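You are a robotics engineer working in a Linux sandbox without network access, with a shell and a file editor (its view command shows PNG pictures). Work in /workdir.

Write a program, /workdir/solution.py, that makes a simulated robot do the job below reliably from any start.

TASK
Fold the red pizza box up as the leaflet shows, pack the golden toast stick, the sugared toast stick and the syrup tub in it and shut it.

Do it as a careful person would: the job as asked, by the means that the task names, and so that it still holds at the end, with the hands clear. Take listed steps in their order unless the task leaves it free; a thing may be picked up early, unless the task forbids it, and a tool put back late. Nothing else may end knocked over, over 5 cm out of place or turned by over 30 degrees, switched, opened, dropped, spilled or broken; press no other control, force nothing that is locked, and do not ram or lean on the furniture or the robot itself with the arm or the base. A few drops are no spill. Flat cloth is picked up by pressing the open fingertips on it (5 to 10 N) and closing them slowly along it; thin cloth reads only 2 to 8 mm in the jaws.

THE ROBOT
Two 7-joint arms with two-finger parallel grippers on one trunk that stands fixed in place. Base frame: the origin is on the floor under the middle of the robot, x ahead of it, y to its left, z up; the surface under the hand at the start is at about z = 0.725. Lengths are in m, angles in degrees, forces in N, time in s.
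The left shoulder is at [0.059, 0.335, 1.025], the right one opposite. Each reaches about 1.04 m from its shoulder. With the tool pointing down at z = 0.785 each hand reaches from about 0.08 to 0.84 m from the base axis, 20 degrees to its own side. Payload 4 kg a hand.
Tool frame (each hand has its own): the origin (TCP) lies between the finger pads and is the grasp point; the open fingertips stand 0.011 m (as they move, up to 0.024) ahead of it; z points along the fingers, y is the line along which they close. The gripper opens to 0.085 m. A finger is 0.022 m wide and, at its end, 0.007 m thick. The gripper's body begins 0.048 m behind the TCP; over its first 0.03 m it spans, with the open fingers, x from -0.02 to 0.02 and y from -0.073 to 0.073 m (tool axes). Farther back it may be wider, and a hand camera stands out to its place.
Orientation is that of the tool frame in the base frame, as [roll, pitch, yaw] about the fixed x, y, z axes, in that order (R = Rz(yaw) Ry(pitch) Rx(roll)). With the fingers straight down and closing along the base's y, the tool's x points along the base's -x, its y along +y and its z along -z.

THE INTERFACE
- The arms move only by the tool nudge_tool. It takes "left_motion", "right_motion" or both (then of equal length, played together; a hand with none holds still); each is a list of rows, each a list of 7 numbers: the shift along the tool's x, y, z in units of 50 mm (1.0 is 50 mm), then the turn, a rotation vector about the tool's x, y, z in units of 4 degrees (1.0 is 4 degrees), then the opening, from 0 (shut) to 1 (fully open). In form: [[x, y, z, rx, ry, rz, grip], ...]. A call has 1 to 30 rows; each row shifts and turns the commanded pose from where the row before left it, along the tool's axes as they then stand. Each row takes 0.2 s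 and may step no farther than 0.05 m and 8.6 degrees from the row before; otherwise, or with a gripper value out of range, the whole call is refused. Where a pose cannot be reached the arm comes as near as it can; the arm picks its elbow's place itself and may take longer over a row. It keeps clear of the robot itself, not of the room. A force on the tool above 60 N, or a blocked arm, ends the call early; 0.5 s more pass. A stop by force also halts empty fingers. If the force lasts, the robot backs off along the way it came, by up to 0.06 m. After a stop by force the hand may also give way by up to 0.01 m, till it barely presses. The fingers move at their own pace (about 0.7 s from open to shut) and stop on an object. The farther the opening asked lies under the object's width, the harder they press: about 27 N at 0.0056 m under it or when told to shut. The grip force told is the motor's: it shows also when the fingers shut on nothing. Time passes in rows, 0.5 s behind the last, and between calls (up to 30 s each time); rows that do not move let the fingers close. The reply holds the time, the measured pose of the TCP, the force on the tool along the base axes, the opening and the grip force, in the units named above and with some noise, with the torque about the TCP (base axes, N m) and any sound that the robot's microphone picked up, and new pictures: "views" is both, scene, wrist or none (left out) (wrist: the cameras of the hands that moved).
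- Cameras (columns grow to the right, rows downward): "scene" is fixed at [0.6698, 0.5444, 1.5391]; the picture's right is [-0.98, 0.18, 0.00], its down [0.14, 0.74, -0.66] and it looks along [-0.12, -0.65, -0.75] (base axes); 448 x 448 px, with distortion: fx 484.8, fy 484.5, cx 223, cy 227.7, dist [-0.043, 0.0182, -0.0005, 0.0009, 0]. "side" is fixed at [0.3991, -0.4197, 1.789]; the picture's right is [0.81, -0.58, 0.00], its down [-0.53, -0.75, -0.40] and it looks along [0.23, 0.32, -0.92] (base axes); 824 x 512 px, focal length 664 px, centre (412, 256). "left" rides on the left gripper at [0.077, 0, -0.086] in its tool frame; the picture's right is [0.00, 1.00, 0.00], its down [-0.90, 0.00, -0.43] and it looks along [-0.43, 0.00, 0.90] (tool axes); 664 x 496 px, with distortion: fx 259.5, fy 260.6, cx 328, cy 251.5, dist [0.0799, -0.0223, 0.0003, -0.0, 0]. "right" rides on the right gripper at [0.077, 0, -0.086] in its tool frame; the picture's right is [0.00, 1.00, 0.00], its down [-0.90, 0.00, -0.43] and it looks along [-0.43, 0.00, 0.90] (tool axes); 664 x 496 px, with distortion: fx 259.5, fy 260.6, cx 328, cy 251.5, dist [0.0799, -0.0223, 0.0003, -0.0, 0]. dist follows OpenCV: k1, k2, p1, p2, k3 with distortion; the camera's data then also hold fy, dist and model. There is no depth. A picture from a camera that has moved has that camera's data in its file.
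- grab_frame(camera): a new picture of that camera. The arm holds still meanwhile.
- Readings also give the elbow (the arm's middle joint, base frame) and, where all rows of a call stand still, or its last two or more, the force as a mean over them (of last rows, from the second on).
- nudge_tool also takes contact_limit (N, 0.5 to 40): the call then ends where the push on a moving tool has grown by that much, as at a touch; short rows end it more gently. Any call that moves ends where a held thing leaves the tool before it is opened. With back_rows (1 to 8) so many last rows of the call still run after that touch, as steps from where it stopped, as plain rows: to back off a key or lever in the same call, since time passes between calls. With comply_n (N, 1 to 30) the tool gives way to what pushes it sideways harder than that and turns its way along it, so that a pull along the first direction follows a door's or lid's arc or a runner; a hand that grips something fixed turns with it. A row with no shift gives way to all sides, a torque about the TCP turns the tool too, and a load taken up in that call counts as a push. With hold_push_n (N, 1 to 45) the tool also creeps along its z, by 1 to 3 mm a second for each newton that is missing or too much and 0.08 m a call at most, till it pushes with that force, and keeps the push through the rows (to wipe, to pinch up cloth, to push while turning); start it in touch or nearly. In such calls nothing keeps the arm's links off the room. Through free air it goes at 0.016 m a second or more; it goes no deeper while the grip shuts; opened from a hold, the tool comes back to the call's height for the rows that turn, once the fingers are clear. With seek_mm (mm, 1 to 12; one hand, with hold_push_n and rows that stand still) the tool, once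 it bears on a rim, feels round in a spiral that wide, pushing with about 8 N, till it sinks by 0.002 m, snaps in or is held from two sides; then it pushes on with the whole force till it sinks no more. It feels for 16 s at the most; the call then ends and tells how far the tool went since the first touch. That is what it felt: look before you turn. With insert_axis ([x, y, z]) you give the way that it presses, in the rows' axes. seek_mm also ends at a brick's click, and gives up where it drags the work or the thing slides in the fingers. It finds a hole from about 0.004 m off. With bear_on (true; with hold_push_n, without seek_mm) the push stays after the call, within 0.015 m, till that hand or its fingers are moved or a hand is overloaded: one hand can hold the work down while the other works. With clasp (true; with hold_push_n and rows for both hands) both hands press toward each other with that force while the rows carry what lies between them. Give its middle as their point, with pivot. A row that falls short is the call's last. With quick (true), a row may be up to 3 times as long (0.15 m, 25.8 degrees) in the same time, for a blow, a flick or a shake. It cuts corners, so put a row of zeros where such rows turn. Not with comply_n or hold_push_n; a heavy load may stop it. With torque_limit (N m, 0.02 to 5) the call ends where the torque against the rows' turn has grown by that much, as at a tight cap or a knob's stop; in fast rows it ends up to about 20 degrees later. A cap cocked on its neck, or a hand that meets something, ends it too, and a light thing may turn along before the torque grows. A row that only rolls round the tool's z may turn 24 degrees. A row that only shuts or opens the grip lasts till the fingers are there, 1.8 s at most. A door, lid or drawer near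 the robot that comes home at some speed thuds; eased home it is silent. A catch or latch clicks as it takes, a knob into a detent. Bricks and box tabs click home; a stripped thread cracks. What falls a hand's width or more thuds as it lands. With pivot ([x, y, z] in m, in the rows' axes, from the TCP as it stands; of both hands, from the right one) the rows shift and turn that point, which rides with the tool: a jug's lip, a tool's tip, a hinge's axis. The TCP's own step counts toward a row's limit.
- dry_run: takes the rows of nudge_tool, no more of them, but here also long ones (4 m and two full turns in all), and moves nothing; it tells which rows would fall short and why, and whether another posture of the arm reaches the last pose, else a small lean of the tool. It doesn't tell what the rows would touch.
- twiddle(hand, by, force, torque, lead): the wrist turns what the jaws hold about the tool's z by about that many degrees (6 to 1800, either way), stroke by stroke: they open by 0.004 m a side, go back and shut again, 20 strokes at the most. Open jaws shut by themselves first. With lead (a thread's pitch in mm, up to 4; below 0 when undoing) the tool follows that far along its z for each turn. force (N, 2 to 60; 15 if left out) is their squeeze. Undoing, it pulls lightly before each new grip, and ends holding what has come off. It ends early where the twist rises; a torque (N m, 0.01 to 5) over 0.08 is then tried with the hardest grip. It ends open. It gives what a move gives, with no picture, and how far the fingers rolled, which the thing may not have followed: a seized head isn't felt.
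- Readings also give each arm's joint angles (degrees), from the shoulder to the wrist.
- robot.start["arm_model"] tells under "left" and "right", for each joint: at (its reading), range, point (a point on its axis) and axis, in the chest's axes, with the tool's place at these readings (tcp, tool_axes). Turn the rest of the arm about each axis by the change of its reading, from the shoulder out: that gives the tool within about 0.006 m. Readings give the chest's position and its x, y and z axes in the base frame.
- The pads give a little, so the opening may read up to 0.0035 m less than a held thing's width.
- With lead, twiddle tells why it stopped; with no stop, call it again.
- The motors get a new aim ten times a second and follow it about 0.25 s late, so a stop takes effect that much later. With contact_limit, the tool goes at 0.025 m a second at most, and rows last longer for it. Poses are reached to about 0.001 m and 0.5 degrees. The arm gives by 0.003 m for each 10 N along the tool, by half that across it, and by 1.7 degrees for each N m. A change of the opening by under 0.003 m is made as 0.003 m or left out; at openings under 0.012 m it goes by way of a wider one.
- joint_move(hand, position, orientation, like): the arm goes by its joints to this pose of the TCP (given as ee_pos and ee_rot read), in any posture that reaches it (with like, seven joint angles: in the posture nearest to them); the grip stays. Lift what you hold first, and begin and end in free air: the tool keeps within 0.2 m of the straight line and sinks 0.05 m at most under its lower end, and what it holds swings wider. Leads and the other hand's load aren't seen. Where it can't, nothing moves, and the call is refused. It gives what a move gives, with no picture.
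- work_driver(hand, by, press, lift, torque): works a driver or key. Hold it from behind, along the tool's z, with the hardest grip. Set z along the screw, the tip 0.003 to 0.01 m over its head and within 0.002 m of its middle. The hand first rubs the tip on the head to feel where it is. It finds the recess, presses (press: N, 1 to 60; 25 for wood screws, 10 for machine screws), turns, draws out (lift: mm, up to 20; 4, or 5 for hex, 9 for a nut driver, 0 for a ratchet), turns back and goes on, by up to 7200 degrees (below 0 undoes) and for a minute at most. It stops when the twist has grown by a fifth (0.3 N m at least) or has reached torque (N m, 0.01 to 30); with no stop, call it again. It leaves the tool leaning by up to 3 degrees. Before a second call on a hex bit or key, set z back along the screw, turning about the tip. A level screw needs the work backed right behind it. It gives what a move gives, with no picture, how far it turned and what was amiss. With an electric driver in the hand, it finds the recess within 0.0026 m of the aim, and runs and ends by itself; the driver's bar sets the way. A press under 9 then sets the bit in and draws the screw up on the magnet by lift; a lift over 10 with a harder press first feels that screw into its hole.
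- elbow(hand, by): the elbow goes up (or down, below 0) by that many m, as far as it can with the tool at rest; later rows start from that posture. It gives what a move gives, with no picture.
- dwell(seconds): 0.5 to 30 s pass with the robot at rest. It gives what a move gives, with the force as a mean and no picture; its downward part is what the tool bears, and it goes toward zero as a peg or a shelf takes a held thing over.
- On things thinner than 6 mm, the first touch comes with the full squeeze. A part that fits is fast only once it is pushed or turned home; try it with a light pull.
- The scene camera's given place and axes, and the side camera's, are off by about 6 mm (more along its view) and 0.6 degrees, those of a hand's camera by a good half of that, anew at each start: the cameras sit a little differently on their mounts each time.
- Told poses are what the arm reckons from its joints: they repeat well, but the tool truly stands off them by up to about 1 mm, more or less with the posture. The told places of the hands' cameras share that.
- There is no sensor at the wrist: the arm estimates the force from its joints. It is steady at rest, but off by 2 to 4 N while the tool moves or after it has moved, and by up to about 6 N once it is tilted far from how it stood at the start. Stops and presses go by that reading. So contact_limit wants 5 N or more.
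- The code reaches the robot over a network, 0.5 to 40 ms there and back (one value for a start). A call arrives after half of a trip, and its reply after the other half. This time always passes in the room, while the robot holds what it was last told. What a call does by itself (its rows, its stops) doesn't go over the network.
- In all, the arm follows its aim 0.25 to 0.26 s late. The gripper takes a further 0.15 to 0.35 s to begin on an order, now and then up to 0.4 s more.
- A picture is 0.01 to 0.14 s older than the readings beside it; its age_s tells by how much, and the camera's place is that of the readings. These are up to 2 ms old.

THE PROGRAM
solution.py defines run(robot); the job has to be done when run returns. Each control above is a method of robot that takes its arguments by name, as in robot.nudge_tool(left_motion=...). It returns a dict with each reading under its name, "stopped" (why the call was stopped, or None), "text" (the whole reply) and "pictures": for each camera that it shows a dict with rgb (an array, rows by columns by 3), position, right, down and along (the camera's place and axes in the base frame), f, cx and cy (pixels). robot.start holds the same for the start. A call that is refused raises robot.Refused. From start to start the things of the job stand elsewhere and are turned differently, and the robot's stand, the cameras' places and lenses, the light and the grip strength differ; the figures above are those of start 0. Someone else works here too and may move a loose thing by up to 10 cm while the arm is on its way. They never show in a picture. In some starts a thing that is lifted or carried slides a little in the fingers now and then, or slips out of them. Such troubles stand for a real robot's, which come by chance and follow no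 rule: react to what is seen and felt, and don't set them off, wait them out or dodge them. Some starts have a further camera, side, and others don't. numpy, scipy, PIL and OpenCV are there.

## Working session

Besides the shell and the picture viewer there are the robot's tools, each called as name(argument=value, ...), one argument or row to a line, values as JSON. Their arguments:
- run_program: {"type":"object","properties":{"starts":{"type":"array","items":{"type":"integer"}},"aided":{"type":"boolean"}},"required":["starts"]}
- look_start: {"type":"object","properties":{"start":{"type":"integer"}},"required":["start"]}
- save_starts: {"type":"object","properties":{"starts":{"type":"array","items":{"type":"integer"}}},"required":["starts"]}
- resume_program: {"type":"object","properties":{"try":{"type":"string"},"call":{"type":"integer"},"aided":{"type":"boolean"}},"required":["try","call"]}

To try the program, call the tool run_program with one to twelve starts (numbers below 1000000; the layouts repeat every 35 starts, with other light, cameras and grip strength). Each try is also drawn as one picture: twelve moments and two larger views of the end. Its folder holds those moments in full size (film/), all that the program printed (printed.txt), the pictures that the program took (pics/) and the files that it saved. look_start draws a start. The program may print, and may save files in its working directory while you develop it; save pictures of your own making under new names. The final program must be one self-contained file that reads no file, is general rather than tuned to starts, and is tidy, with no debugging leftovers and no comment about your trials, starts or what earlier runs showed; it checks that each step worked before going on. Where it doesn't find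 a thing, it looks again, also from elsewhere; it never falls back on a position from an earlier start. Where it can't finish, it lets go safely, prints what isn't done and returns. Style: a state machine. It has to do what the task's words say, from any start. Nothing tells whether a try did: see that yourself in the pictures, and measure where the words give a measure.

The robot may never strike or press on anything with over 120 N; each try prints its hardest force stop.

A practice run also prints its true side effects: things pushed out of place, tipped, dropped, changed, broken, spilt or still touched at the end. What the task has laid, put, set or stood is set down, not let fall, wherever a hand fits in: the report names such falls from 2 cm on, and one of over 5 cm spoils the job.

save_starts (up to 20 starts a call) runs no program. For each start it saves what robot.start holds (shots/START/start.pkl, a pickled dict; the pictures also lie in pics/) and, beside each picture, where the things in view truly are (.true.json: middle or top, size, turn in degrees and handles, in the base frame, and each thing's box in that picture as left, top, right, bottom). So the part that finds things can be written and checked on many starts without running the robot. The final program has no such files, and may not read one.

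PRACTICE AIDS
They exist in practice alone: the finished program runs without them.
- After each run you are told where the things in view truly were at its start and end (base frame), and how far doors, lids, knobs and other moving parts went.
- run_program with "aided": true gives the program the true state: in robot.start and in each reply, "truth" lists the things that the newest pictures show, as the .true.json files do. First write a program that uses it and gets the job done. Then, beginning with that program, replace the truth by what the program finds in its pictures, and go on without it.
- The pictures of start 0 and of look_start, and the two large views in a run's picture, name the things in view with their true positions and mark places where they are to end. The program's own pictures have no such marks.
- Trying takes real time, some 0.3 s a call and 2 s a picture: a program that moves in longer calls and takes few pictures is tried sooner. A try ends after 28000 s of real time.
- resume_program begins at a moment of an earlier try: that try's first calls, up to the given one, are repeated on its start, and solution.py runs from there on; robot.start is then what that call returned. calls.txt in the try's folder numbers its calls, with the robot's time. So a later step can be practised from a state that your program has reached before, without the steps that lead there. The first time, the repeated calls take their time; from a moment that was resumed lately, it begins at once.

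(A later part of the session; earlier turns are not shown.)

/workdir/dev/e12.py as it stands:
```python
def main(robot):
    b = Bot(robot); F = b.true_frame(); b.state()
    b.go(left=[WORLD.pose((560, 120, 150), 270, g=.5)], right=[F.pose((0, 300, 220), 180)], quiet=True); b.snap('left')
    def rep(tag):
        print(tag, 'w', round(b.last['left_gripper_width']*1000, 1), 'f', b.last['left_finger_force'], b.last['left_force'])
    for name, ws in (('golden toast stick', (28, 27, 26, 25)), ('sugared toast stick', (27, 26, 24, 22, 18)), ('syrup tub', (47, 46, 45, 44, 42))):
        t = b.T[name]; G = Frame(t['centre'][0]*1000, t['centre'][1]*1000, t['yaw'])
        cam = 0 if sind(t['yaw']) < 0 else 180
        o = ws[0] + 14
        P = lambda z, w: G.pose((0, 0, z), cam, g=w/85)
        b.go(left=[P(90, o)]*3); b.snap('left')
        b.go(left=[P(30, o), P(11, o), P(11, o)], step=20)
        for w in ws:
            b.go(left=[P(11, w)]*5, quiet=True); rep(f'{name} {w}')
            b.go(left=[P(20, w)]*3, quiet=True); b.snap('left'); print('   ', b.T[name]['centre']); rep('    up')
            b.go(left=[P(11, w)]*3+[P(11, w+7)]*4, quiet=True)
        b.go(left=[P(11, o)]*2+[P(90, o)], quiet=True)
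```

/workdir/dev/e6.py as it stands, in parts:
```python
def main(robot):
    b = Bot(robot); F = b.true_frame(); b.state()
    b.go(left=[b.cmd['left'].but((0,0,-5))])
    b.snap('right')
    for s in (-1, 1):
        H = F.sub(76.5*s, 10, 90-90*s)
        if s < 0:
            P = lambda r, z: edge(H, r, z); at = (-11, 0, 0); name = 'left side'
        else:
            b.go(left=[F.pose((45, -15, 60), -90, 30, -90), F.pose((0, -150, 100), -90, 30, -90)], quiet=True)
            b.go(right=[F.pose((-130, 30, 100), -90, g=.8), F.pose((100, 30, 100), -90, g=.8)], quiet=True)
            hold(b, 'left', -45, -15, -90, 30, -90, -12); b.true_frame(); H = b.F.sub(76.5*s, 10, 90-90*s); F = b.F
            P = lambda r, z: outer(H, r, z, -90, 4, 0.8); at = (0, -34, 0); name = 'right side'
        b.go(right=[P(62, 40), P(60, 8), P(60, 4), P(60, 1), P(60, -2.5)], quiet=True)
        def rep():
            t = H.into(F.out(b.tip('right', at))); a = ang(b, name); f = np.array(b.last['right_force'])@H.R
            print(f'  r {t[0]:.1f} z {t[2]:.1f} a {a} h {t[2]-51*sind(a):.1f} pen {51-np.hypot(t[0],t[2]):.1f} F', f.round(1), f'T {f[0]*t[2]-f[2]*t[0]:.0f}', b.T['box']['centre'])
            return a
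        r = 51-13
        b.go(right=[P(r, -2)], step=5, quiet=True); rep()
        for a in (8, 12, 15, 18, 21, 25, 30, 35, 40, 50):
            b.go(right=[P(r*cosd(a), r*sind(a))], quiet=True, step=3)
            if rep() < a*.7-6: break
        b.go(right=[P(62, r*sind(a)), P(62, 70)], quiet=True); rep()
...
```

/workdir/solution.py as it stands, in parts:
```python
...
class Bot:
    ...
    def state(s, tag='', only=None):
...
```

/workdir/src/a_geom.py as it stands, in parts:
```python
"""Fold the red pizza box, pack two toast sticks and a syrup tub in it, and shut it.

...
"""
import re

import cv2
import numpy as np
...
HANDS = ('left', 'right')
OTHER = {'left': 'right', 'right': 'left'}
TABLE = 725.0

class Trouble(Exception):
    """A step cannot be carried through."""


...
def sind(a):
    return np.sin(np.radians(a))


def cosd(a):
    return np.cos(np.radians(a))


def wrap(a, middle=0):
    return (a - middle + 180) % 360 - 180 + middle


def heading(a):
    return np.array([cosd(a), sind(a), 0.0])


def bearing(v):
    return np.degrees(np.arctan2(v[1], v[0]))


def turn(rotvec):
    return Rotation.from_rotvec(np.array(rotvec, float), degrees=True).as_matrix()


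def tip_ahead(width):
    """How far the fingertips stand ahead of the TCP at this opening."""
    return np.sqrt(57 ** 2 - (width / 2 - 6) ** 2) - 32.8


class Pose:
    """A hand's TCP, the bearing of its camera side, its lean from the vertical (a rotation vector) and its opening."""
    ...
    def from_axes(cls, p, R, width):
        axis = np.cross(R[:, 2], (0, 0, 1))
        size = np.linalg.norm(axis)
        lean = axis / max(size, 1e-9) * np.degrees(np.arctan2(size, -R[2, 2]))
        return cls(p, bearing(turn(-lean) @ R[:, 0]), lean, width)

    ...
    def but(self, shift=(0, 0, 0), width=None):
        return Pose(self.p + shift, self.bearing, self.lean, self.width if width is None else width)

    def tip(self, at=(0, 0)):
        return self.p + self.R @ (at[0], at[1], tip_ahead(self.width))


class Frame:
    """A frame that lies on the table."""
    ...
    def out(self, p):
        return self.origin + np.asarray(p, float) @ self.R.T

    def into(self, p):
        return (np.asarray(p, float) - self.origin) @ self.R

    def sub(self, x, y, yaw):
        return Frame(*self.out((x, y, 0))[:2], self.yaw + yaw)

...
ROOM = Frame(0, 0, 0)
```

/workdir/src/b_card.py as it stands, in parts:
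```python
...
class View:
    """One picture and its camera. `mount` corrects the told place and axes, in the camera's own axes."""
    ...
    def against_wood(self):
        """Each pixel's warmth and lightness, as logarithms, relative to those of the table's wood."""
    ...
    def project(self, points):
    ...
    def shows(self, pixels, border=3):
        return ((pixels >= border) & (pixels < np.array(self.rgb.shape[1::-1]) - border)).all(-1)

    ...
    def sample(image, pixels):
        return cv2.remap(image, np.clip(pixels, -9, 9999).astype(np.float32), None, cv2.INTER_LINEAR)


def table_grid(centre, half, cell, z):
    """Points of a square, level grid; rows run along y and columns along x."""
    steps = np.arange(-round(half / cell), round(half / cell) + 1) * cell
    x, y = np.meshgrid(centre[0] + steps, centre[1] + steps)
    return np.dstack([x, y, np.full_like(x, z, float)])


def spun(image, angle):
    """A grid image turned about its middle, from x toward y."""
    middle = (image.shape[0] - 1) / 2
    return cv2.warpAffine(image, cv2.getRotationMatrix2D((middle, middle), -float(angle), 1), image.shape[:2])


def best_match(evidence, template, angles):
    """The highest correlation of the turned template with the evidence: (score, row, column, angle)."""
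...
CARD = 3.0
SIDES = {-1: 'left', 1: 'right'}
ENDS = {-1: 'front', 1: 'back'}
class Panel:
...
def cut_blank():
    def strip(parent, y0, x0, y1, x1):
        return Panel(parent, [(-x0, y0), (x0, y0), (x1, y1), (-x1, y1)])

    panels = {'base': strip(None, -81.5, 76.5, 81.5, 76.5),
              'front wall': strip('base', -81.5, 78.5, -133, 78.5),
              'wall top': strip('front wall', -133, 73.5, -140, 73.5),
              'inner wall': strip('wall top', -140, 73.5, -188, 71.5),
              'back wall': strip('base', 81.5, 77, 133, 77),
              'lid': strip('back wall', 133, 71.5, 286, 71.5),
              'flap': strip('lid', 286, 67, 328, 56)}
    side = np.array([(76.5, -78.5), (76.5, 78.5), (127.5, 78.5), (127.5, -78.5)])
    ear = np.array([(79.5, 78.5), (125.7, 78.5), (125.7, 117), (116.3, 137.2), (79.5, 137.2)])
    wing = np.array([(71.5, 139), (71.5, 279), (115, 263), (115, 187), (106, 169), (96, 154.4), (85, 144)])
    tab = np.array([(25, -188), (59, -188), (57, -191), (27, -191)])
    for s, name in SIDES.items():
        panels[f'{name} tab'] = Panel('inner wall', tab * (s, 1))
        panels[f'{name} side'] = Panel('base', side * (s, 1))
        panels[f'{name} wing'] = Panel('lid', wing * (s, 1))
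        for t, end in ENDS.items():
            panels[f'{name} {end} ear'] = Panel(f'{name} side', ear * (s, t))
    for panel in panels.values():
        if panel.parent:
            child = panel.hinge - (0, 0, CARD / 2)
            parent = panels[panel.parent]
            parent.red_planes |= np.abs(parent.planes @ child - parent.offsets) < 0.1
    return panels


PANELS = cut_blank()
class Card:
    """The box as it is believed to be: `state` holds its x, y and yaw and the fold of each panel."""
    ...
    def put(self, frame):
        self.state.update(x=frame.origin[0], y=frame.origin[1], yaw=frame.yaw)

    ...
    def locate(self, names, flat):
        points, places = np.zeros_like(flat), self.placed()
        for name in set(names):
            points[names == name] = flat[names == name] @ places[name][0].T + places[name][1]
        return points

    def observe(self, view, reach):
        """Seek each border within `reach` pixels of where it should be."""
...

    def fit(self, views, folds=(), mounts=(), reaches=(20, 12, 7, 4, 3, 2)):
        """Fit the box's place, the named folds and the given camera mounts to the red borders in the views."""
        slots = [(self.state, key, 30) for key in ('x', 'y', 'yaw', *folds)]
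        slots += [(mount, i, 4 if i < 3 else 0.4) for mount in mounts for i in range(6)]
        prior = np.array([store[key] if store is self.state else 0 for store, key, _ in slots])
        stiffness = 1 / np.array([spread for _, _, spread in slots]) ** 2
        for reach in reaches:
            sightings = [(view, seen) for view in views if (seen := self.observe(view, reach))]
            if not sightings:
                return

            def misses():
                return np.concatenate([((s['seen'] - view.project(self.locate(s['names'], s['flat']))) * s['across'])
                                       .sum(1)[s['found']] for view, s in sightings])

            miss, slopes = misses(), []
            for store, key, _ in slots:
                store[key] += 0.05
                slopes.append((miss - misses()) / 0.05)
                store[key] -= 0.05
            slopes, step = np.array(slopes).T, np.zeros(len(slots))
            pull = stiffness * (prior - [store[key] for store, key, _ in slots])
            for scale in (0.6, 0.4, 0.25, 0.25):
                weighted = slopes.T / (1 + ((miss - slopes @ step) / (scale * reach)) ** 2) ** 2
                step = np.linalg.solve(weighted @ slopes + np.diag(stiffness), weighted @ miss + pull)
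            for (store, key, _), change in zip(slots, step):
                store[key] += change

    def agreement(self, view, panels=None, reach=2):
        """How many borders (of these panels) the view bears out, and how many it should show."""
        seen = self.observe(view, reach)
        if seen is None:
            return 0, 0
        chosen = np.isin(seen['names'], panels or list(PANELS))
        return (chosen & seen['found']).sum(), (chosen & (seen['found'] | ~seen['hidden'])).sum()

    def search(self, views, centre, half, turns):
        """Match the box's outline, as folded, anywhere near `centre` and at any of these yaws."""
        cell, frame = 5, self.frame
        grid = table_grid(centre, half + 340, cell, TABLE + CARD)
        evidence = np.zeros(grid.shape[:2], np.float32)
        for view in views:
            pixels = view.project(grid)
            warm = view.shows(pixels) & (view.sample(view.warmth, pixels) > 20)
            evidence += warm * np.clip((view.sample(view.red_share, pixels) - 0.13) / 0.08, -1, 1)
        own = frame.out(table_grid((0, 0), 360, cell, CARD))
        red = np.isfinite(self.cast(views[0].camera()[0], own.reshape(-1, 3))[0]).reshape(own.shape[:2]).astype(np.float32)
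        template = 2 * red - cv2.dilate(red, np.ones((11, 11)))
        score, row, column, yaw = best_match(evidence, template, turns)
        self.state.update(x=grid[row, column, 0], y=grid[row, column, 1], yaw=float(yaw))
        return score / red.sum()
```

```bash
cd /workdir; python3 - <<'E'
s=open('src/a_geom.py').read()
s=s.replace('''class Trouble(Exception):
    """A step cannot be carried through."""
''','''class Snag(Exception):
    """A step went amiss and is to be begun anew."""


class Trouble(Exception):
    """The job cannot be carried through."""
''')
s=s.replace('''    def tip(self, at=(0, 0)):
''','''    def above(self, height):
        """This pose, lifted if need be till the fingertips are `height` over the table."""
        return self.but((0, 0, max(0, TABLE + height - self.tip()[2])))

    def tip(self, at=(0, 0)):
''')
s=s.replace("import re\n","import re\nfrom collections import Counter\n")
open('src/a_geom.py','w').write(s)

s=open('src/b_card.py').read()
s=s.replace('''    def fit(self, views, folds=(), mounts=(), reaches=(20, 12, 7, 4, 3, 2)):
        """Fit the box's place, the named folds and the given camera mounts to the red borders in the views."""''','''    def fit(self, views, folds=(), mounts=(), reaches=(20, 12, 7, 4, 3, 2), without=()):
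        """Fit the box's place, the named folds and the given camera mounts to the red borders in the views."""''')
s=s.replace('''            if not sightings:
                return

''','''            if not sightings:
                return
            for _, seen in sightings:
                seen['found'] &= ~np.isin(seen['names'], without)

''')
a=s.index("    def agreement("); b=s.index("    def search(")
s=s[:a]+'''    def agreement(self, view, reach=2):
        """How many borders the view bears out, and how many it belies."""
        seen = self.observe(view, reach)
        return (seen['found'].sum(), (~seen['found'] & ~seen['hidden']).sum()) if seen else (0, 0)

    def measure(self, view, folds):
        """Fit the box to one view, trying each of the named folds at every angle. Tell whether the fit is sound."""
        moving = list(folds)
        for name, panel in PANELS.items():
            moving += [name] * (panel.parent in moving)
        self.fit([view], without=moving)
        for name in folds:
            scores = {}
            for angle in range(0, 125, 4):
                self.state[name] = angle
                found, missed = self.agreement(view, 3)
                scores[angle] = found - missed
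            self.state[name] = max(scores, key=scores.get)
        self.fit([view], folds, reaches=(6, 4, 3, 2))
        found, missed = self.agreement(view)
        return found > 40 and found > 2 * missed

'''+s[b:]
open('src/b_card.py','w').write(s)
E
cat > src/c_food.py <<'E'
# ---------------------------------------------------------------- the food

SLATE = 8.0
SLATE_HALVES = np.array([100, 60])


def find_slate(views):
    """The slate's frame: a dark, neutral oblong with wood all round it."""
    grid = table_grid((600, 130), 440, 5, TABLE + SLATE)
    evidence = np.zeros(grid.shape[:2], np.float32)
    for view in views:
        pixels = view.project(grid)
        warmth, light = np.moveaxis(view.sample(view.against_wood(), pixels), -1, 0)
        slate = (warmth < -0.2) & (light < -0.05) & (light > -1.1)
        wood = (np.abs(warmth) < 0.15) & (light > -0.8)
        evidence += view.shows(pixels) * (slate * 1.0 - wood) / len(views)
    beyond = (np.abs(table_grid((0, 0), 150, 5, 0)[..., :2]) - SLATE_HALVES).max(-1)
    inside, round_it = beyond <= 0, (beyond > 0) & (beyond <= 20)
    template = (inside / inside.sum() - round_it / round_it.sum()).astype(np.float32)
    score, row, column, yaw = best_match(evidence, template, range(0, 180, 5))
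    return Frame(*grid[row, column, :2], yaw) if score > 0.6 else None


class Food:
    """A thing to pack. It stands out from slate, wood and red card by its `tint`, a weighting of log R, G and B."""

    def __init__(self, name, size, tint, seen_at, grip, berth, push=0):
        self.name, (self.length, self.width, self.height) = name, size
        self.tint, self.seen_at = np.float32(tint), seen_at
        self.grip, self.berth, self.push = grip, berth, push
        self.round = self.length == self.width
        self.frame, self.floor, self.packed = None, SLATE, False

    def beyond(self, grid):
        """How far each point of a grid in the thing's own frame lies outside its outline."""
        x, y = np.abs(grid[..., 0]), np.abs(grid[..., 1])
        return np.hypot(x, y) - self.width / 2 if self.round else np.maximum(x - self.length / 2, y - self.width / 2)

    def find(self, view, area, halves):
        """Seek the thing in an oblong area: a patch of its shape with more of its tint than on all four sides."""
        tint = np.log(cv2.GaussianBlur(view.rgb, (0, 0), 0.8) + 8) @ self.tint
        grid = table_grid((0, 0), max(halves) + self.length / 2 + 12, 2, self.floor + self.seen_at)
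        pixels = view.project(area.out(grid))
        evidence = np.where(view.shows(pixels), view.sample(tint, pixels), tint.max())
        own = table_grid((0, 0), self.length / 2 + 16, 2, 0)
        x, y, gap = own[..., 0] / self.length, own[..., 1] / self.width, self.beyond(own)
        ring = (gap > 4) & (gap < 11)
        masks = [gap < -2] + [ring & (side > np.abs(other)) for side, other in ((x, y), (-x, y), (y, x), (-y, x))]
        masks = [(mask / mask.sum()).astype(np.float32) for mask in masks]
        found = []
        for yaw in [0] if self.round else range(0, 180, 5):
            inside, *sides = (cv2.filter2D(evidence, -1, spun(mask, yaw)) for mask in masks)
            spread = np.sqrt(np.maximum(cv2.filter2D(evidence ** 2, -1, spun(masks[0], yaw)) - inside ** 2, 0))
            contrast = np.where((np.abs(grid[..., :2]) <= halves).all(-1), inside - np.max(sides, 0) - spread, -1)
            row, column = np.unravel_index(contrast.argmax(), contrast.shape)
            found.append((contrast[row, column], row, column, yaw))
        self.contrast, row, column, yaw = max(found)
        if self.contrast < 0.12:
            return False
        self.frame = area.sub(*grid[row, column, :2], yaw)
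        self.feel_floor(view)
        self.centre_on(view, tint)
        return True

    def feel_floor(self, view):
        """Tell from the colour round the thing whether it lies on red card, on the slate or on the table."""
        own = table_grid((0, 0), self.length / 2 + 14, 2, self.floor)
        pixels = view.project(self.frame.out(own))
        ring = (self.beyond(own) > 6) & (self.beyond(own) < 14)
        if np.median(view.sample(view.red_share, pixels)[ring]) > 0.15:
            self.floor = CARD
        else:
            self.floor = SLATE if (view.sample(view.against_wood(), pixels)[ring, 0] < -0.2).mean() > 0.25 else 0.0

    def centre_on(self, view, tint):
        own = table_grid((0, 0), self.length / 2 + 12, 1, self.floor + self.seen_at)
        gap = self.beyond(own)
        for _ in range(3):
            values = view.sample(tint, view.project(self.frame.out(own)))
            level = 0.6 * np.median(values[gap < -3]) + 0.4 * np.median(values[(gap > 4) & (gap < 11)])
            m = cv2.moments(((values > level) & (gap < 5)).astype(np.uint8))
            if m['m00']:
                twist = 0 if self.round else np.degrees(np.arctan2(2 * m['mu11'], m['mu20'] - m['mu02'])) / 2
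                self.frame = self.frame.sub(*(own[0, 0, :2] + np.array([m['m10'], m['m01']]) / m['m00']), twist)


def order_of_food():
    """The food in packing order, each with its gentle grip and its berth along the box's x."""
    return [Food('golden toast stick', (94, 27, 20), (0, 1, -1), 12, grip=24, berth=-28),
            Food('sugared toast stick', (94, 27, 20), (0, 0, 1), 19, grip=24, berth=14, push=-19),
            Food('syrup tub', (46, 46, 28), (0, 0, 1), 28, grip=41, berth=37)]


E
cat > src/d_arms.py <<'E'
# ---------------------------------------------------------------- the arms

MIDDLE_BEARING = {'left': 330, 'right': 30}  # each wrist turns about 180 degrees to either side of this
OPEN, WRIST, REACH = 85.0, 309, 716


class Arms:
    """Takes the hands through poses, and keeps what they feel, hear and see."""

    def __init__(self, robot):
        self.robot, self.reading, self.clicks = robot, robot.start, 0
        self.aim = {hand: self.measured(hand, min(OPEN, self.opening(hand))) for hand in HANDS}
        self.shoulder = {hand: 1000 * np.add(robot.start['chest position'], robot.start['arm_model'][hand]['point'][1])
                         for hand in HANDS}
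        self.mounts = {camera: np.zeros(6) for camera in (*HANDS, 'scene')}

    def measured(self, hand, width=None):
        R = Rotation.from_euler('xyz', self.reading[f'{hand}_ee_rot'], degrees=True).as_matrix()
        pose = Pose.from_axes(1000 * np.array(self.reading[f'{hand}_ee_pos']), R,
                              self.aim[hand].width if width is None else width)
        return Pose(pose.p, wrap(pose.bearing, MIDDLE_BEARING[hand]), pose.lean, pose.width)

    def opening(self, hand):
        return 1000 * self.reading[f'{hand}_gripper_width']

    def squeeze(self, hand):
        return self.reading[f'{hand}_finger_force']

    def force(self, hand):
        return np.array(self.reading[f'{hand}_force'])

    def view(self, camera):
        self.go(left=[self.aim['left']])
        return View(camera, self.robot.grab_frame(camera=camera)['pictures'][camera], self.mounts[camera])

    def within_reach(self, hand, pose):
        """The pose, leant about its fingertips toward the shoulder as far as the arm's length asks."""
        axis = heading(bearing(self.shoulder[hand] - pose.p) + 90)
        for extra in range(35):
            leant = Pose(pose.p, wrap(pose.bearing, MIDDLE_BEARING[hand]), pose.lean + extra * axis, pose.width)
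            leant = leant.but(pose.tip() - leant.tip())
            if np.linalg.norm(leant.p - WRIST * leant.R[:, 2] - self.shoulder[hand]) < REACH:
                break
        return leant

    def rows_through(self, stations, step, spin):
        """The pairs of poses, row by row, from the present aim through the stations."""
        path = [[self.aim[hand] for hand in HANDS]]
        for ends in stations:
            pairs = list(zip(path[-1], ends))
            size = max(max(np.linalg.norm(b.p - a.p) / step,
                           np.hypot(np.linalg.norm(b.lean - a.lean), b.bearing - a.bearing) / spin) for a, b in pairs)
            count = max(1, int(np.ceil(size - 1e-6)))
            path += [[a.toward(b, (i + 1) / count) for a, b in pairs] for i in range(count)]
        return path

    def go(self, left=(), right=(), step=45, spin=7.6, carrying=False):
        """Take both hands through their poses together; a hand with none holds still."""
        tracks = [[self.within_reach(hand, pose) for pose in poses] or [self.aim[hand]]
                  for hand, poses in zip(HANDS, (left, right))]
        stations = [[track[min(k, len(track) - 1)] for track in tracks] for k in range(max(map(len, tracks)))]
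        while stations:
            path = self.rows_through(stations, step, spin)
            done = min(30, len(path) - 1)
            self.reading = self.robot.nudge_tool(**{
                f'{hand}_motion': [self.row(a[i], b[i]) for a, b in zip(path[:done], path[1:])]
                for i, hand in enumerate(HANDS)})
            text, stopped = self.reading['text'], self.reading['stopped']
            self.clicks += text.count('click')
            self.aim, stations = dict(zip(HANDS, path[done])), path[done + 1:]
            if stopped:
                row = re.search(r'stopped in row (\d+)', text)
                done = min(done, int(row.group(1))) if row else done
                self.aim = {hand: self.measured(hand, pose.width) for hand, pose in zip(HANDS, path[done])}
                stations = path[done:]
                if carrying or 'left the tool' not in stopped:
                    raise Snag(stopped)
            if 'leant on' in text:
                raise Snag('an arm touched something')

    @staticmethod
    def row(a, b):
        twist = Rotation.from_matrix(a.R.T @ b.R).as_rotvec(degrees=True)
        return [float(value) for value in (*(a.R.T @ (b.p - a.p) / 50), *(twist / 4), b.width / OPEN)]

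    def move(self, hand, poses, **options):
        self.go(**{hand: poses}, **options)

    def press(self, hand, pose, force):
        """From a pose that just touches, bear down with about this force."""
        depth = 0.4 * force
        self.move(hand, [pose.but((0, 0, z)) for z in (10, 5, 1, -3, -depth)])
        lack = force - self.force(hand)[2]
        if lack > 3:
            self.move(hand, [pose.but((0, 0, -depth - 0.6 * lack))])

    def rise(self, height=100):
        self.go(*([pose.but((0, 0, 12 * (pose.tip()[2] < TABLE + 20))), pose.above(height)]
                  for pose in self.aim.values()))

    def station(self, left=None, right=None):
        """Take the hands up and over to these poses, or out of the way. The left one waits aside while they turn."""
        self.rise()
        right = right or ROOM.pose((330, -420, 260), 0)
        line = max(self.aim['right'].p[1], right.p[1]) + 300

        def aside(pose):
            return pose if pose.p[1] >= line else pose.but((0, line - pose.p[1], 0)).above(175)

        left = left or aside(ROOM.pose((430, 150, 200), 360, width=self.aim['left'].width))
        self.go(left=[aside(self.aim['left']), aside(left), left], right=[self.aim['right'], right])


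E
cat > src/e_job.py <<'E'
# ---------------------------------------------------------------- the job

BLANK_MIDDLE = 68
WORK_X, TURNING_X, WORK_YAW = 505, 465, 180
SIDE_PANELS = ('left side', 'right side')
FRONT_PANELS = ('front wall', 'inner wall')
LID_PANELS = ('back wall', 'lid', 'flap')


def at_edge(hinge, r, z, lean=0):
    """Shut fingers with their inner side `r` out from a crease; `hinge` lies on the crease with x pointing out."""
    return hinge.pose((r, 0, z), 0, lean, 0, at=(-11, 0))


class Job:
    """A state machine. Each state looks at how things stand, mends or does one thing, and returns the next state."""

    def __init__(self, robot):
        self.arms, self.card, self.food = Arms(robot), Card(600, -150, 0), order_of_food()
        self.slate = self.work_place = self.held = None
        self.attempts = Counter()
        self.state = self.survey

    def run(self):
        while self.state:
            try:
                self.state = self.state()
            except Snag as snag:
                print(f'{self.state.__name__}: {snag}')
                self.attempt('getting past snags', 12)
                self.let_go()

    def attempt(self, what, limit=4):
        self.attempts[what] += 1
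        if self.attempts[what] > limit:
            raise Trouble(f'{what} failed {limit} times')

    def let_go(self):
        """Set down what is held, open the hands and lift them clear."""
        arms = self.arms
        for _ in range(3):
            try:
                if self.held:
                    self.put_back()
                poses = [arms.measured(hand) for hand in HANDS]
                arms.go(*([pose.but((0, 0, 2), max(pose.width, 24))] * 4 for pose in poses))
                return arms.rise(150)
            except Snag as snag:
                print(f'letting go: {snag}')

    def undone(self):
        left = [f'packing the {food.name}' for food in self.food if not food.packed] + ['shutting the box']
        return ['folding the box'] * (self.state not in (self.pack, self.shut)) + left

    # ------------------------------------------------------------ looking

    def sight(self, hand, folds=()):
        """Fit the box to a new picture from this hand; if it isn't where it was, seek it round about."""
        card, view = self.card, self.arms.view(hand)
        before = dict(card.state)
        if card.measure(view, folds):
            return view
        card.state.update(before)
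        card.search([view], card.frame.origin, 160, before['yaw'] + np.arange(-60, 61, 4))
        if card.measure(view, folds):
            return view
        card.state.update(before)
        return None

    def look(self, hand, folds=()):
        view = self.sight(hand, folds)
        if not view:
            raise Snag('the box is not to be made out')
        return view

    def inspect(self, y, folds=(), height=170):
        """Look down on the box with the right hand, from other places too if need be."""
        for x, along, up, camera in ((45, 0, 0, 180), (0, 60, 60, 90), (30, -40, 130, 180), (-30, 0, 130, 0)):
            self.arms.station(right=self.card.frame.pose((x, y + along, height + up), camera, width=OPEN))
            if view := self.sight('right', folds):
                return view
        raise Trouble('the box is not to be found')

    def get_set(self, hand, **poses):
        """Hover at poses that are functions of the box's frame, and see with `hand` that the box is still there."""
        before = self.card.frame
        self.arms.station(**{name: pose(before) for name, pose in poses.items()})
        self.look(hand)
        now = self.card.frame
        if np.linalg.norm(now.origin - before.origin) > 12 or abs(wrap(now.yaw - before.yaw)) > 5:
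            raise Snag('the box has been moved')
        return now

    # ------------------------------------------------------------ placing the box

    def clear_of_slate(self, radius, limit):
        """The farthest y up to `limit` at which a disc on the line of work stays clear of the slate."""
        def distance(y):
            return np.linalg.norm(np.maximum(np.abs(self.slate.into((WORK_X, y, 0))[:2]) - SLATE_HALVES, 0))

        y = -400
        while y < limit and distance(y + 5) > radius:
            y += 5
        return y

    def strayed(self):
        here, goal = self.card.frame, self.work_place
        return np.linalg.norm(here.origin - goal.origin) > 20 or abs(wrap(here.yaw - goal.yaw)) > 6

    def slide(self):
        """Press the right hand's open fingertips on the flat back wall and slide the box toward the work place."""
        self.attempt('sliding the box', 10)
        arms, here = self.arms, self.card.frame
        swing = np.clip(wrap(self.work_place.yaw - here.yaw), -135, 135)
        camera = min((90, -90), key=lambda c: abs(wrap(here.yaw + c + swing / 2 - MIDDLE_BEARING['right'])))

        def on_card(frame, z):
            return frame.pose((0, 107, z), camera, width=OPEN)

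        here = self.get_set('right', right=lambda frame: on_card(frame, 110))
        arms.press('right', on_card(here, CARD), 14)
        z = here.into(arms.aim['right'].tip())[2]
        x, y, _ = self.work_place.out((0, BLANK_MIDDLE, 0))
        middles = [Frame(TURNING_X, y, here.yaw + part) for part in np.linspace(0, swing, 12) if abs(swing) > 25]
        frames = [middle.sub(0, -BLANK_MIDDLE, 0) for middle in middles + [Frame(x, y, here.yaw + swing)]]
        arms.move('right', [on_card(frame, z) for frame in frames], step=20, spin=5)
        self.card.put(frames[-1])

    def ready(self, y, folds=()):
        """Inspect the box, and first slide it to the work place if it lies elsewhere."""
        view = self.inspect(y, folds)
        while self.strayed():
            self.slide()
            view = self.inspect(y, folds)
        return view

    # ------------------------------------------------------------ folding

    def pin(self, hand, spot, force, pusher):
        """Pin the card with `hand` at (x, y, camera, lean, toward), the other hand hovering at `pusher`."""
        x, y, camera, lean, toward = spot

        def above(frame, z=100):
            return frame.pose((x, y, z), camera, lean, toward)

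        frame = self.get_set(OTHER[hand], **{hand: above, OTHER[hand]: pusher})
        self.arms.press(hand, above(frame, CARD + 9 * sind(lean)), force)

    def pry(self, hand, hinge, width):
        """Push on a flat panel's edge and lift it by friction, while the pinning hand leans against the push."""
        arms, other, outward = self.arms, OTHER[hand], hinge.R[:, 0]
        rest = arms.aim[other]
        arms.move(hand, [at_edge(hinge, width + 7, z) for z in (30, 8, 4, 1, -1.5)])
        brace = rest.but(outward * np.clip(0.75 * (9 + arms.force(other) @ outward), 0, 12))
        r = width - 11
        for _ in range(3):
            arms.go(**{hand: [at_edge(hinge, r, -1)], other: [brace]}, step=5)
            push = arms.force(hand) @ outward
            if push > 13.5:
                break
            r -= 0.9 * (15.5 - push)
        shift = hinge.into(arms.measured(hand).tip((-11, 0)))[0] + 2 - width
        hinge, r = hinge.sub(shift, 0, 0), r - shift
        arms.move(hand, [at_edge(hinge, r * cosd(a), r * sind(a)) for a in np.linspace(0, 58, 10)])
        arms.go(**{hand: [at_edge(hinge, width + 9, r * sind(58) - 4)], other: [rest]}, step=10)
        arms.move(hand, [at_edge(hinge, width + 9, 100)])

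    def overfold(self, hinge, width, angle):
        """Get the right hand's fingers behind a lifted panel, fold it over to this angle and hold it there a while."""
        def arc(a):
            if a <= 90:
                return at_edge(hinge, (width - 5) * cosd(a) + 1.5 * sind(a), width * sind(a) - 13)
            r = width - 13
            return at_edge(hinge, r * cosd(a) + 1.5 * sind(a), 1.5 + r * sind(a) - 1.5 * cosd(a),
                           np.interp(a, (100, 150), (0, 8)))

        arms = self.arms
        arms.move('right', [at_edge(hinge, width + 6, 25), at_edge(hinge, width + 5, 3), at_edge(hinge, width - 3, 3)],
                  step=20)
        arms.move('right', [arc(a) for a in np.linspace(20, angle, 14)] + [arc(angle)] * 25)
        arms.move('right', [arc(a) for a in np.linspace(angle, 85, 5)]
                  + [at_edge(hinge, 12, width - 12), at_edge(hinge, 14, 80)])

    def crease(self, panel, crease, width, angle, spot, expected):
        """Crease one flat panel with the right hand, the left one pinning the card beside it."""
        self.attempt(f'folding the {panel}')
        self.pin('left', spot, 27, lambda frame: at_edge(frame.sub(*crease), width + 8, 100))
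        if self.card.state[panel] < 9:
            self.look('right')
            self.pry('right', self.card.frame.sub(*crease), width)
        self.look('right', [panel])
        if self.card.state[panel] > 5:
            self.overfold(self.card.frame.sub(*crease), width, angle)
            self.card.state[panel] = expected

    def tuck_ear(self, hand, s, t):
        """Swing the ear on side `s` at end `t` round its upright crease, far past square."""
        frame = self.card.frame
        lean = 12 * (hand == 'left' and s < 0)

        def at(x, y, z):
            return frame.pose((x * s, y * t, z), 180, lean, -70)

        def behind(e, z=14, r=42):
            face = heading(e)
            clearance = 1.5 + 11 * abs(face[0]) + 6.5 * abs(face[1])
            return at(*((79, 78.5, 0) + r * heading(e + 90) + clearance * face)[:2], z)

        self.arms.move(hand, [at(118, 80, 85), at(118, 80, 14), behind(-45, r=35), behind(-30, r=35)]
                       + [behind(e) for e in range(-15, 156, 10)] + [behind(155)] * 17)
        self.arms.move(hand, [behind(e) for e in range(155, 59, -15)] + [behind(60), behind(60, 85)])
        if t < 0:
            self.arms.move(hand, [at(120, 60, 85), at(120, 60, 35)])
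            self.arms.move(hand, [at(x, 60, 35) for x in (105, 95, 88, 82, 100)] + [at(105, 60, 85)], step=20)

    # ------------------------------------------------------------ the states

    def survey(self):
        """Find the flat blank and the slate."""
        arms, card = self.arms, self.card
        self.attempt('finding the blank and the slate')
        tries = self.attempts['finding the blank and the slate']
        if tries > 1:
            x = (480, 380, 560)[tries - 2]
            arms.station(ROOM.pose((x, 200, 300), 180, width=OPEN), ROOM.pose((x, -200, 300), 180, width=OPEN))
        views = [arms.view(camera) for camera in ('right', 'left', 'scene')]
        self.slate = find_slate(views)
        if card.search(views, (600, -150), 250, range(0, 360, 4)) < 1 or not self.slate:
            return self.survey
        card.fit(views[:2])
        self.work_place = Frame(WORK_X, self.clear_of_slate(310, -210) + BLANK_MIDDLE, WORK_YAW)
        return self.calibrate

    def calibrate(self):
        """Lay the blank ready, and learn from three views of it how the hand cameras sit on their mounts."""
        arms, card = self.arms, self.card
        self.attempt('setting up the cameras')
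        views, frame = [self.ready(100)], card.frame
        arms.station(right=frame.pose((-45, 20, 170), 0, width=OPEN))
        views.append(arms.view('right'))
        arms.station(left=frame.pose((45, -20, 170), 180, width=OPEN))
        views.append(arms.view('left'))
        card.fit(views, mounts=[arms.mounts[hand] for hand in HANDS], reaches=(14, 9, 6, 4, 3, 2, 2))
        if all(found > 4 * missed for found, missed in map(card.agreement, views)):
            return self.fold_sides
        for mount in arms.mounts.values():
            mount[:] = 0
        return self.calibrate

    def fold_sides(self):
        self.ready(0, SIDE_PANELS)
        for s, name in SIDES.items():
            if self.card.state[f'{name} side'] < 76:
                self.crease(f'{name} side', (76.5 * s, 5, 90 - 90 * s), 51, 152, (-45 * s, -10, -90, 30, -90), 82)
                return self.fold_sides
        return self.fold_ears

    def fold_ears(self):
        ears = {(s, t): f'{SIDES[s]} {ENDS[t]} ear' for t in (1, -1) for s in (1, -1)}
        self.ready(0, [*ears.values(), *SIDE_PANELS])
        for t, hand, spot in ((1, 'right', (0, -30, -90, 30, -90)), (-1, 'left', (0, 30, 90, 20, 90))):
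            sides = [s for s in (1, -1) if self.card.state[ears[s, t]] < 70]
            if sides:
                self.attempt(f'folding the {ENDS[t]} ears')
                self.pin(OTHER[hand], spot, 18, lambda frame: frame.pose((45, 122 * t, 110), 180))
                for s in sides:
                    self.tuck_ear(hand, s, t)
                    self.card.state[ears[s, t]] = 88
                return self.fold_ears
        return self.raise_front

    def raise_front(self):
        """Lift the front wall's far edge and push the wall upright; it springs back half-way."""
        arms, card = self.arms, self.card
        self.ready(-70, FRONT_PANELS)
        if card.state['front wall'] > 26:
            return self.roll_front
        self.attempt('raising the front wall')
        self.pin('right', (0, 30, 90, 20, 90), 27, lambda frame: at_edge(frame.sub(0, -137, -90), 59, 100))
        if 2 * card.state['front wall'] + card.state['inner wall'] < 9:
            self.look('left')
            self.pry('left', card.frame.sub(0, -137, -90), 51)
        self.look('left', FRONT_PANELS)
        hinge = card.frame.sub(0, -81.5, -90)

        def arc(a):
            return at_edge(hinge, np.interp(a, (10, 70, 105), (99, 98, 90)) * cosd(a),
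                           np.interp(a, (10, 70, 105), (104, 102, 100)) * sind(a) - 12)

        arms.move('left', [at_edge(hinge, 114, 25), at_edge(hinge, 113, 3), at_edge(hinge, 103, 3)], step=20)
        arms.move('left', [arc(a) for a in np.arange(7.5, 106, 7.5)])
        arms.move('left', [arc(90), arc(75), at_edge(hinge, 70, 90), at_edge(hinge, 75, 130)])
        card.state.update({'front wall': 38, 'inner wall': 22})
        return self.raise_front

    def roll_front(self):
        """Roll the inner wall down over the ears, pinch it to the front wall and press till both tabs click home."""
        arms, card = self.arms, self.card
        self.attempt('latching the front wall')

        def inner_finger(frame, y, z, lean, width=42.5, outward=0):
            return frame.pose((42, y, z), 0, np.hypot(lean, outward), bearing((outward, -lean)), width, (0, -width / 2))

        def on_inner_wall(wall, roll):
            angles, lengths = np.array([wall, wall + roll / 4, wall + roll]), np.array([51.5, 7, 36])
            return (-81.5 - lengths @ cosd(angles) - 1.5 * sind(angles[2]),
                    1.5 + lengths @ sind(angles) - 1.5 * cosd(angles[2]))

        self.pin('right', (0, 30, 90, 20, 90), 22, lambda frame: inner_finger(frame, -185, 130, 20))
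        frame = card.frame
        rolled = ((45, 35), (60, 35), (75, 35), (90, 40), (92, 55), (92, 70), (92, 85))
        arms.move('left', [inner_finger(frame, -185, 70, 20)]
                  + [inner_finger(frame, *on_inner_wall(*angles), 20) for angles in rolled])
        for y, z, lean in ((-42, 51, 18), (-45, 41, 15), (-50, 32, 11), (-57, 25, 6), (-65, 20, 2)):
            arms.move('left', [inner_finger(frame, y, z, lean, (y + 84) / cosd(lean), 15 - lean / 1.2)] * 2)
        self.latch(frame)
        card.state.update({'front wall': 89, 'wall top': 88, 'inner wall': 92},
                          **{name: 89 for name in PANELS if 'side' in name or 'front ear' in name})
        return self.check_tray

    def latch(self, frame):
        """The right hand bears on the wall's top while the pinching left one draws the inner wall down."""
        arms = self.arms

        def pinch(z, width=0):
            return frame.pose((42, -78, z), 0, 15, 0, width)

        def on_top(z, y=-76):
            return frame.pose((-52, y, z), 90, 22, 160)

        arms.move('left', [pinch(17)] * 6)
        arms.move('right', [arms.aim['right'].above(70), on_top(80, 0), on_top(80), on_top(66)], step=30)
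        z = 46
        arms.move('right', [on_top(z)], step=4)
        for force in (34, 40, 45):
            if arms.clicks < 2:
                z -= 0.5 * max(0, force - arms.force('right')[2])
                arms.move('right', [on_top(z)], step=4)
            for poses in ([pinch(k) for k in (13, 9, 5, 1, -3)], [pinch(17, 14)] * 3, [pinch(17)] * 3):
                if arms.clicks < 2:
                    arms.move('left', poses)
        slack = arms.measured('left')
        arms.move('left', [slack] + [slack.but(width=34)] * 3)
        arms.go(left=[arms.aim['left'].above(100)], right=[on_top(70), on_top(100, 30)])

    def check_tray(self):
        self.inspect(-20, FRONT_PANELS[::-1])
        if self.arms.clicks < 2 or abs(self.card.state['front wall'] - 90) > 10:
            return self.roll_front
        self.work_place = Frame(WORK_X, self.clear_of_slate(140, -60), WORK_YAW)
        return self.crease_lid

    def crease_lid(self):
        """Crease the lid's flap and wings while it lies flat, so that they can be tucked in later."""
        self.ready(200, ('flap', 'left wing', 'right wing'))
        if self.card.state['flap'] < 42:
            self.crease('flap', (0, 286, 90), 42, 100, (0, 170, 180, 30, -75), 55)
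            return self.crease_lid
        for s, name in SIDES.items():
            if self.card.state[f'{name} wing'] < 88:
                spot = (-40 * s, 192, 90 + 90 * s, 30, -77.5 - 12.5 * s)
                self.crease(f'{name} wing', (71.5 * s, 205, 90 - 90 * s), 43.5, 168, spot, 95)
                return self.crease_lid
        return self.raise_back

    def raise_back(self):
        """Take the lid by a wing and stand the back wall upright; it springs back to a slope."""
        arms, card = self.arms, self.card
        self.attempt('raising the back wall')
        slope = card.state['back wall']

        def on_wing(frame, a, width=0, up=0):
            tip = (69, 81.5 + 165 * cosd(a) - 20 * sind(a), 1.5 + 165 * sind(a) + 20 * cosd(a) + up)
            return frame.pose(tip, 90 - 9 * sind(a), 9 * cosd(a), 180, width)

        self.pin('left', (-10, 15, -90, 20, -90), 25, lambda frame: on_wing(frame, slope, 34, 90))
        frame = card.frame
        arms.move('right', [on_wing(frame, slope, 34)] + [on_wing(frame, slope)] * 4)
        arms.move('right', [on_wing(frame, a) for a in np.linspace(slope, 94, 16)] + [on_wing(frame, 94)] * 22, step=25)
        arms.move('right', [on_wing(frame, a) for a in (80, 70, 60, 50, 44)] + [on_wing(frame, 44, 34)] * 4
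                  + [on_wing(frame, 44, 34, 110)])
        card.state['back wall'] = 33
        self.inspect(150, LID_PANELS, 230)
        return self.pack if card.state['back wall'] > 22 else self.raise_back

    def pack(self):
        """Lay the next thing in its berth, and see that it is there."""
        food = next((food for food in self.food if not food.packed), None)
        if not food:
            return self.shut
        self.attempt(f'packing the {food.name}', 6)
        self.spot(food)
        if not self.inside(food):
            self.pick(food)
            self.lay(food)
        self.arms.station(left=self.card.frame.pose((0, -40, 130), 90, width=OPEN))
        food.packed = food.find(self.look('left'), self.card.frame, (66, 66)) and self.inside(food)
        return self.pack

    def shut(self):
        """Push the lid over from behind; the left hand steadies the tray and then steers the flap in."""
        arms, card = self.arms, self.card
        self.inspect(100 * cosd(card.state['back wall']), LID_PANELS, 240)
        if card.state['back wall'] > 80 and card.state['lid'] > 84:
            return None
        self.attempt('shutting the lid')
        frame = card.frame
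        flap_root, flap_end = frame.into(card.locate(np.array(['flap'] * 2), np.array([(0, 286, 0.), (0, 328, 0.)])))
        rear = max(flap_root[1], flap_end[1], 100) + 24
        slope = bearing(flap_root[1:] - (81.5, 0))

        def pusher(y, z, lean):
            return frame.pose((0, y, z), 180, lean, 90, OPEN, (0, -46))

        def steerer(y, z, lean=0):
            return frame.pose((0, y, z), -90, lean, -90, at=(-11, 0))

        def behind(a):
            lean = np.interp(a, (45, 90), (8, 32))
            u = max(a, 90 - lean)
            return pusher(86.5 + 207 * cosd(a) - 22 * cosd(u), 207 * sind(a) - 22 * sind(u), lean)

        def on_lid(e, r, lean=32):
            return pusher(81.5 - r * cosd(e) + np.interp(e, (30, 90), (2, 8)) * sind(e),
                          53 + r * sind(e) + 2 * cosd(e), lean)

        arms.station(steerer(-95, 110, 35), pusher(rear, 240, 8))
        arms.go(left=[steerer(-95, 42, 35), steerer(-84, 42, 35)], right=[pusher(rear, flap_root[2] - 30, 8)], step=30)
        arms.move('right', [behind(a) for a in np.linspace(min(slope - 4, 85), 92, 9)], step=25)
        arms.move('right', [on_lid(e, r) for e, r in ((85, 100), (75, 72), (62, 66), (50, 67), (42, 68), (34, 69),
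                                                      (27, 70), (20, 71))], step=10)
        arms.move('left', [steerer(-115, 45, 35), steerer(-112, 66)], step=25)
        arms.move('left', [steerer(y, z) for y, z in ((-98, 66), (-90, 62), (-82, 59), (-74, 58), (-68, 58))], step=5)
        arms.move('right', [on_lid(e, 76, 16 + 0.8 * e) for e in (15, 10, 6)], step=3)
        arms.move('left', [steerer(-110, 62)])
        arms.move('right', [on_lid(-1.5, 76, 18)] * 22, step=3)
        arms.move('right', [arms.aim['right'].but(frame.R @ shift) for shift in ((0, 10, 30), (0, 30, 130))], step=15)
        card.state.update({'back wall': 88, 'lid': 92, 'flap': 88})
        return self.shut

    # ------------------------------------------------------------ handling the food

    def inside(self, food):
        """Whether the thing lies wholly within the tray's walls."""
        ends = [(side * (food.length - food.width) / 2, 0, 0) for side in (-1, 1)]
        return np.abs(self.card.frame.into(food.frame.out(ends))[:, :2]).max() + food.width / 2 < 78

    def grasp(self, food, z, width):
        """The left hand astride the thing, its camera toward the box and its lower fingertip `z` over the floor."""
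        yaw = 270 if food.round else wrap(2 * food.frame.yaw, 540) / 2
        pose = Frame(*food.frame.origin[:2], yaw).pose((0, 0, food.floor + z), 0, width=width)
        pose = self.arms.within_reach('left', pose)
        return pose.but((0, 0, (width / 2 + 7) * abs(pose.R[2, 1]) + 11 * abs(pose.R[2, 0])))

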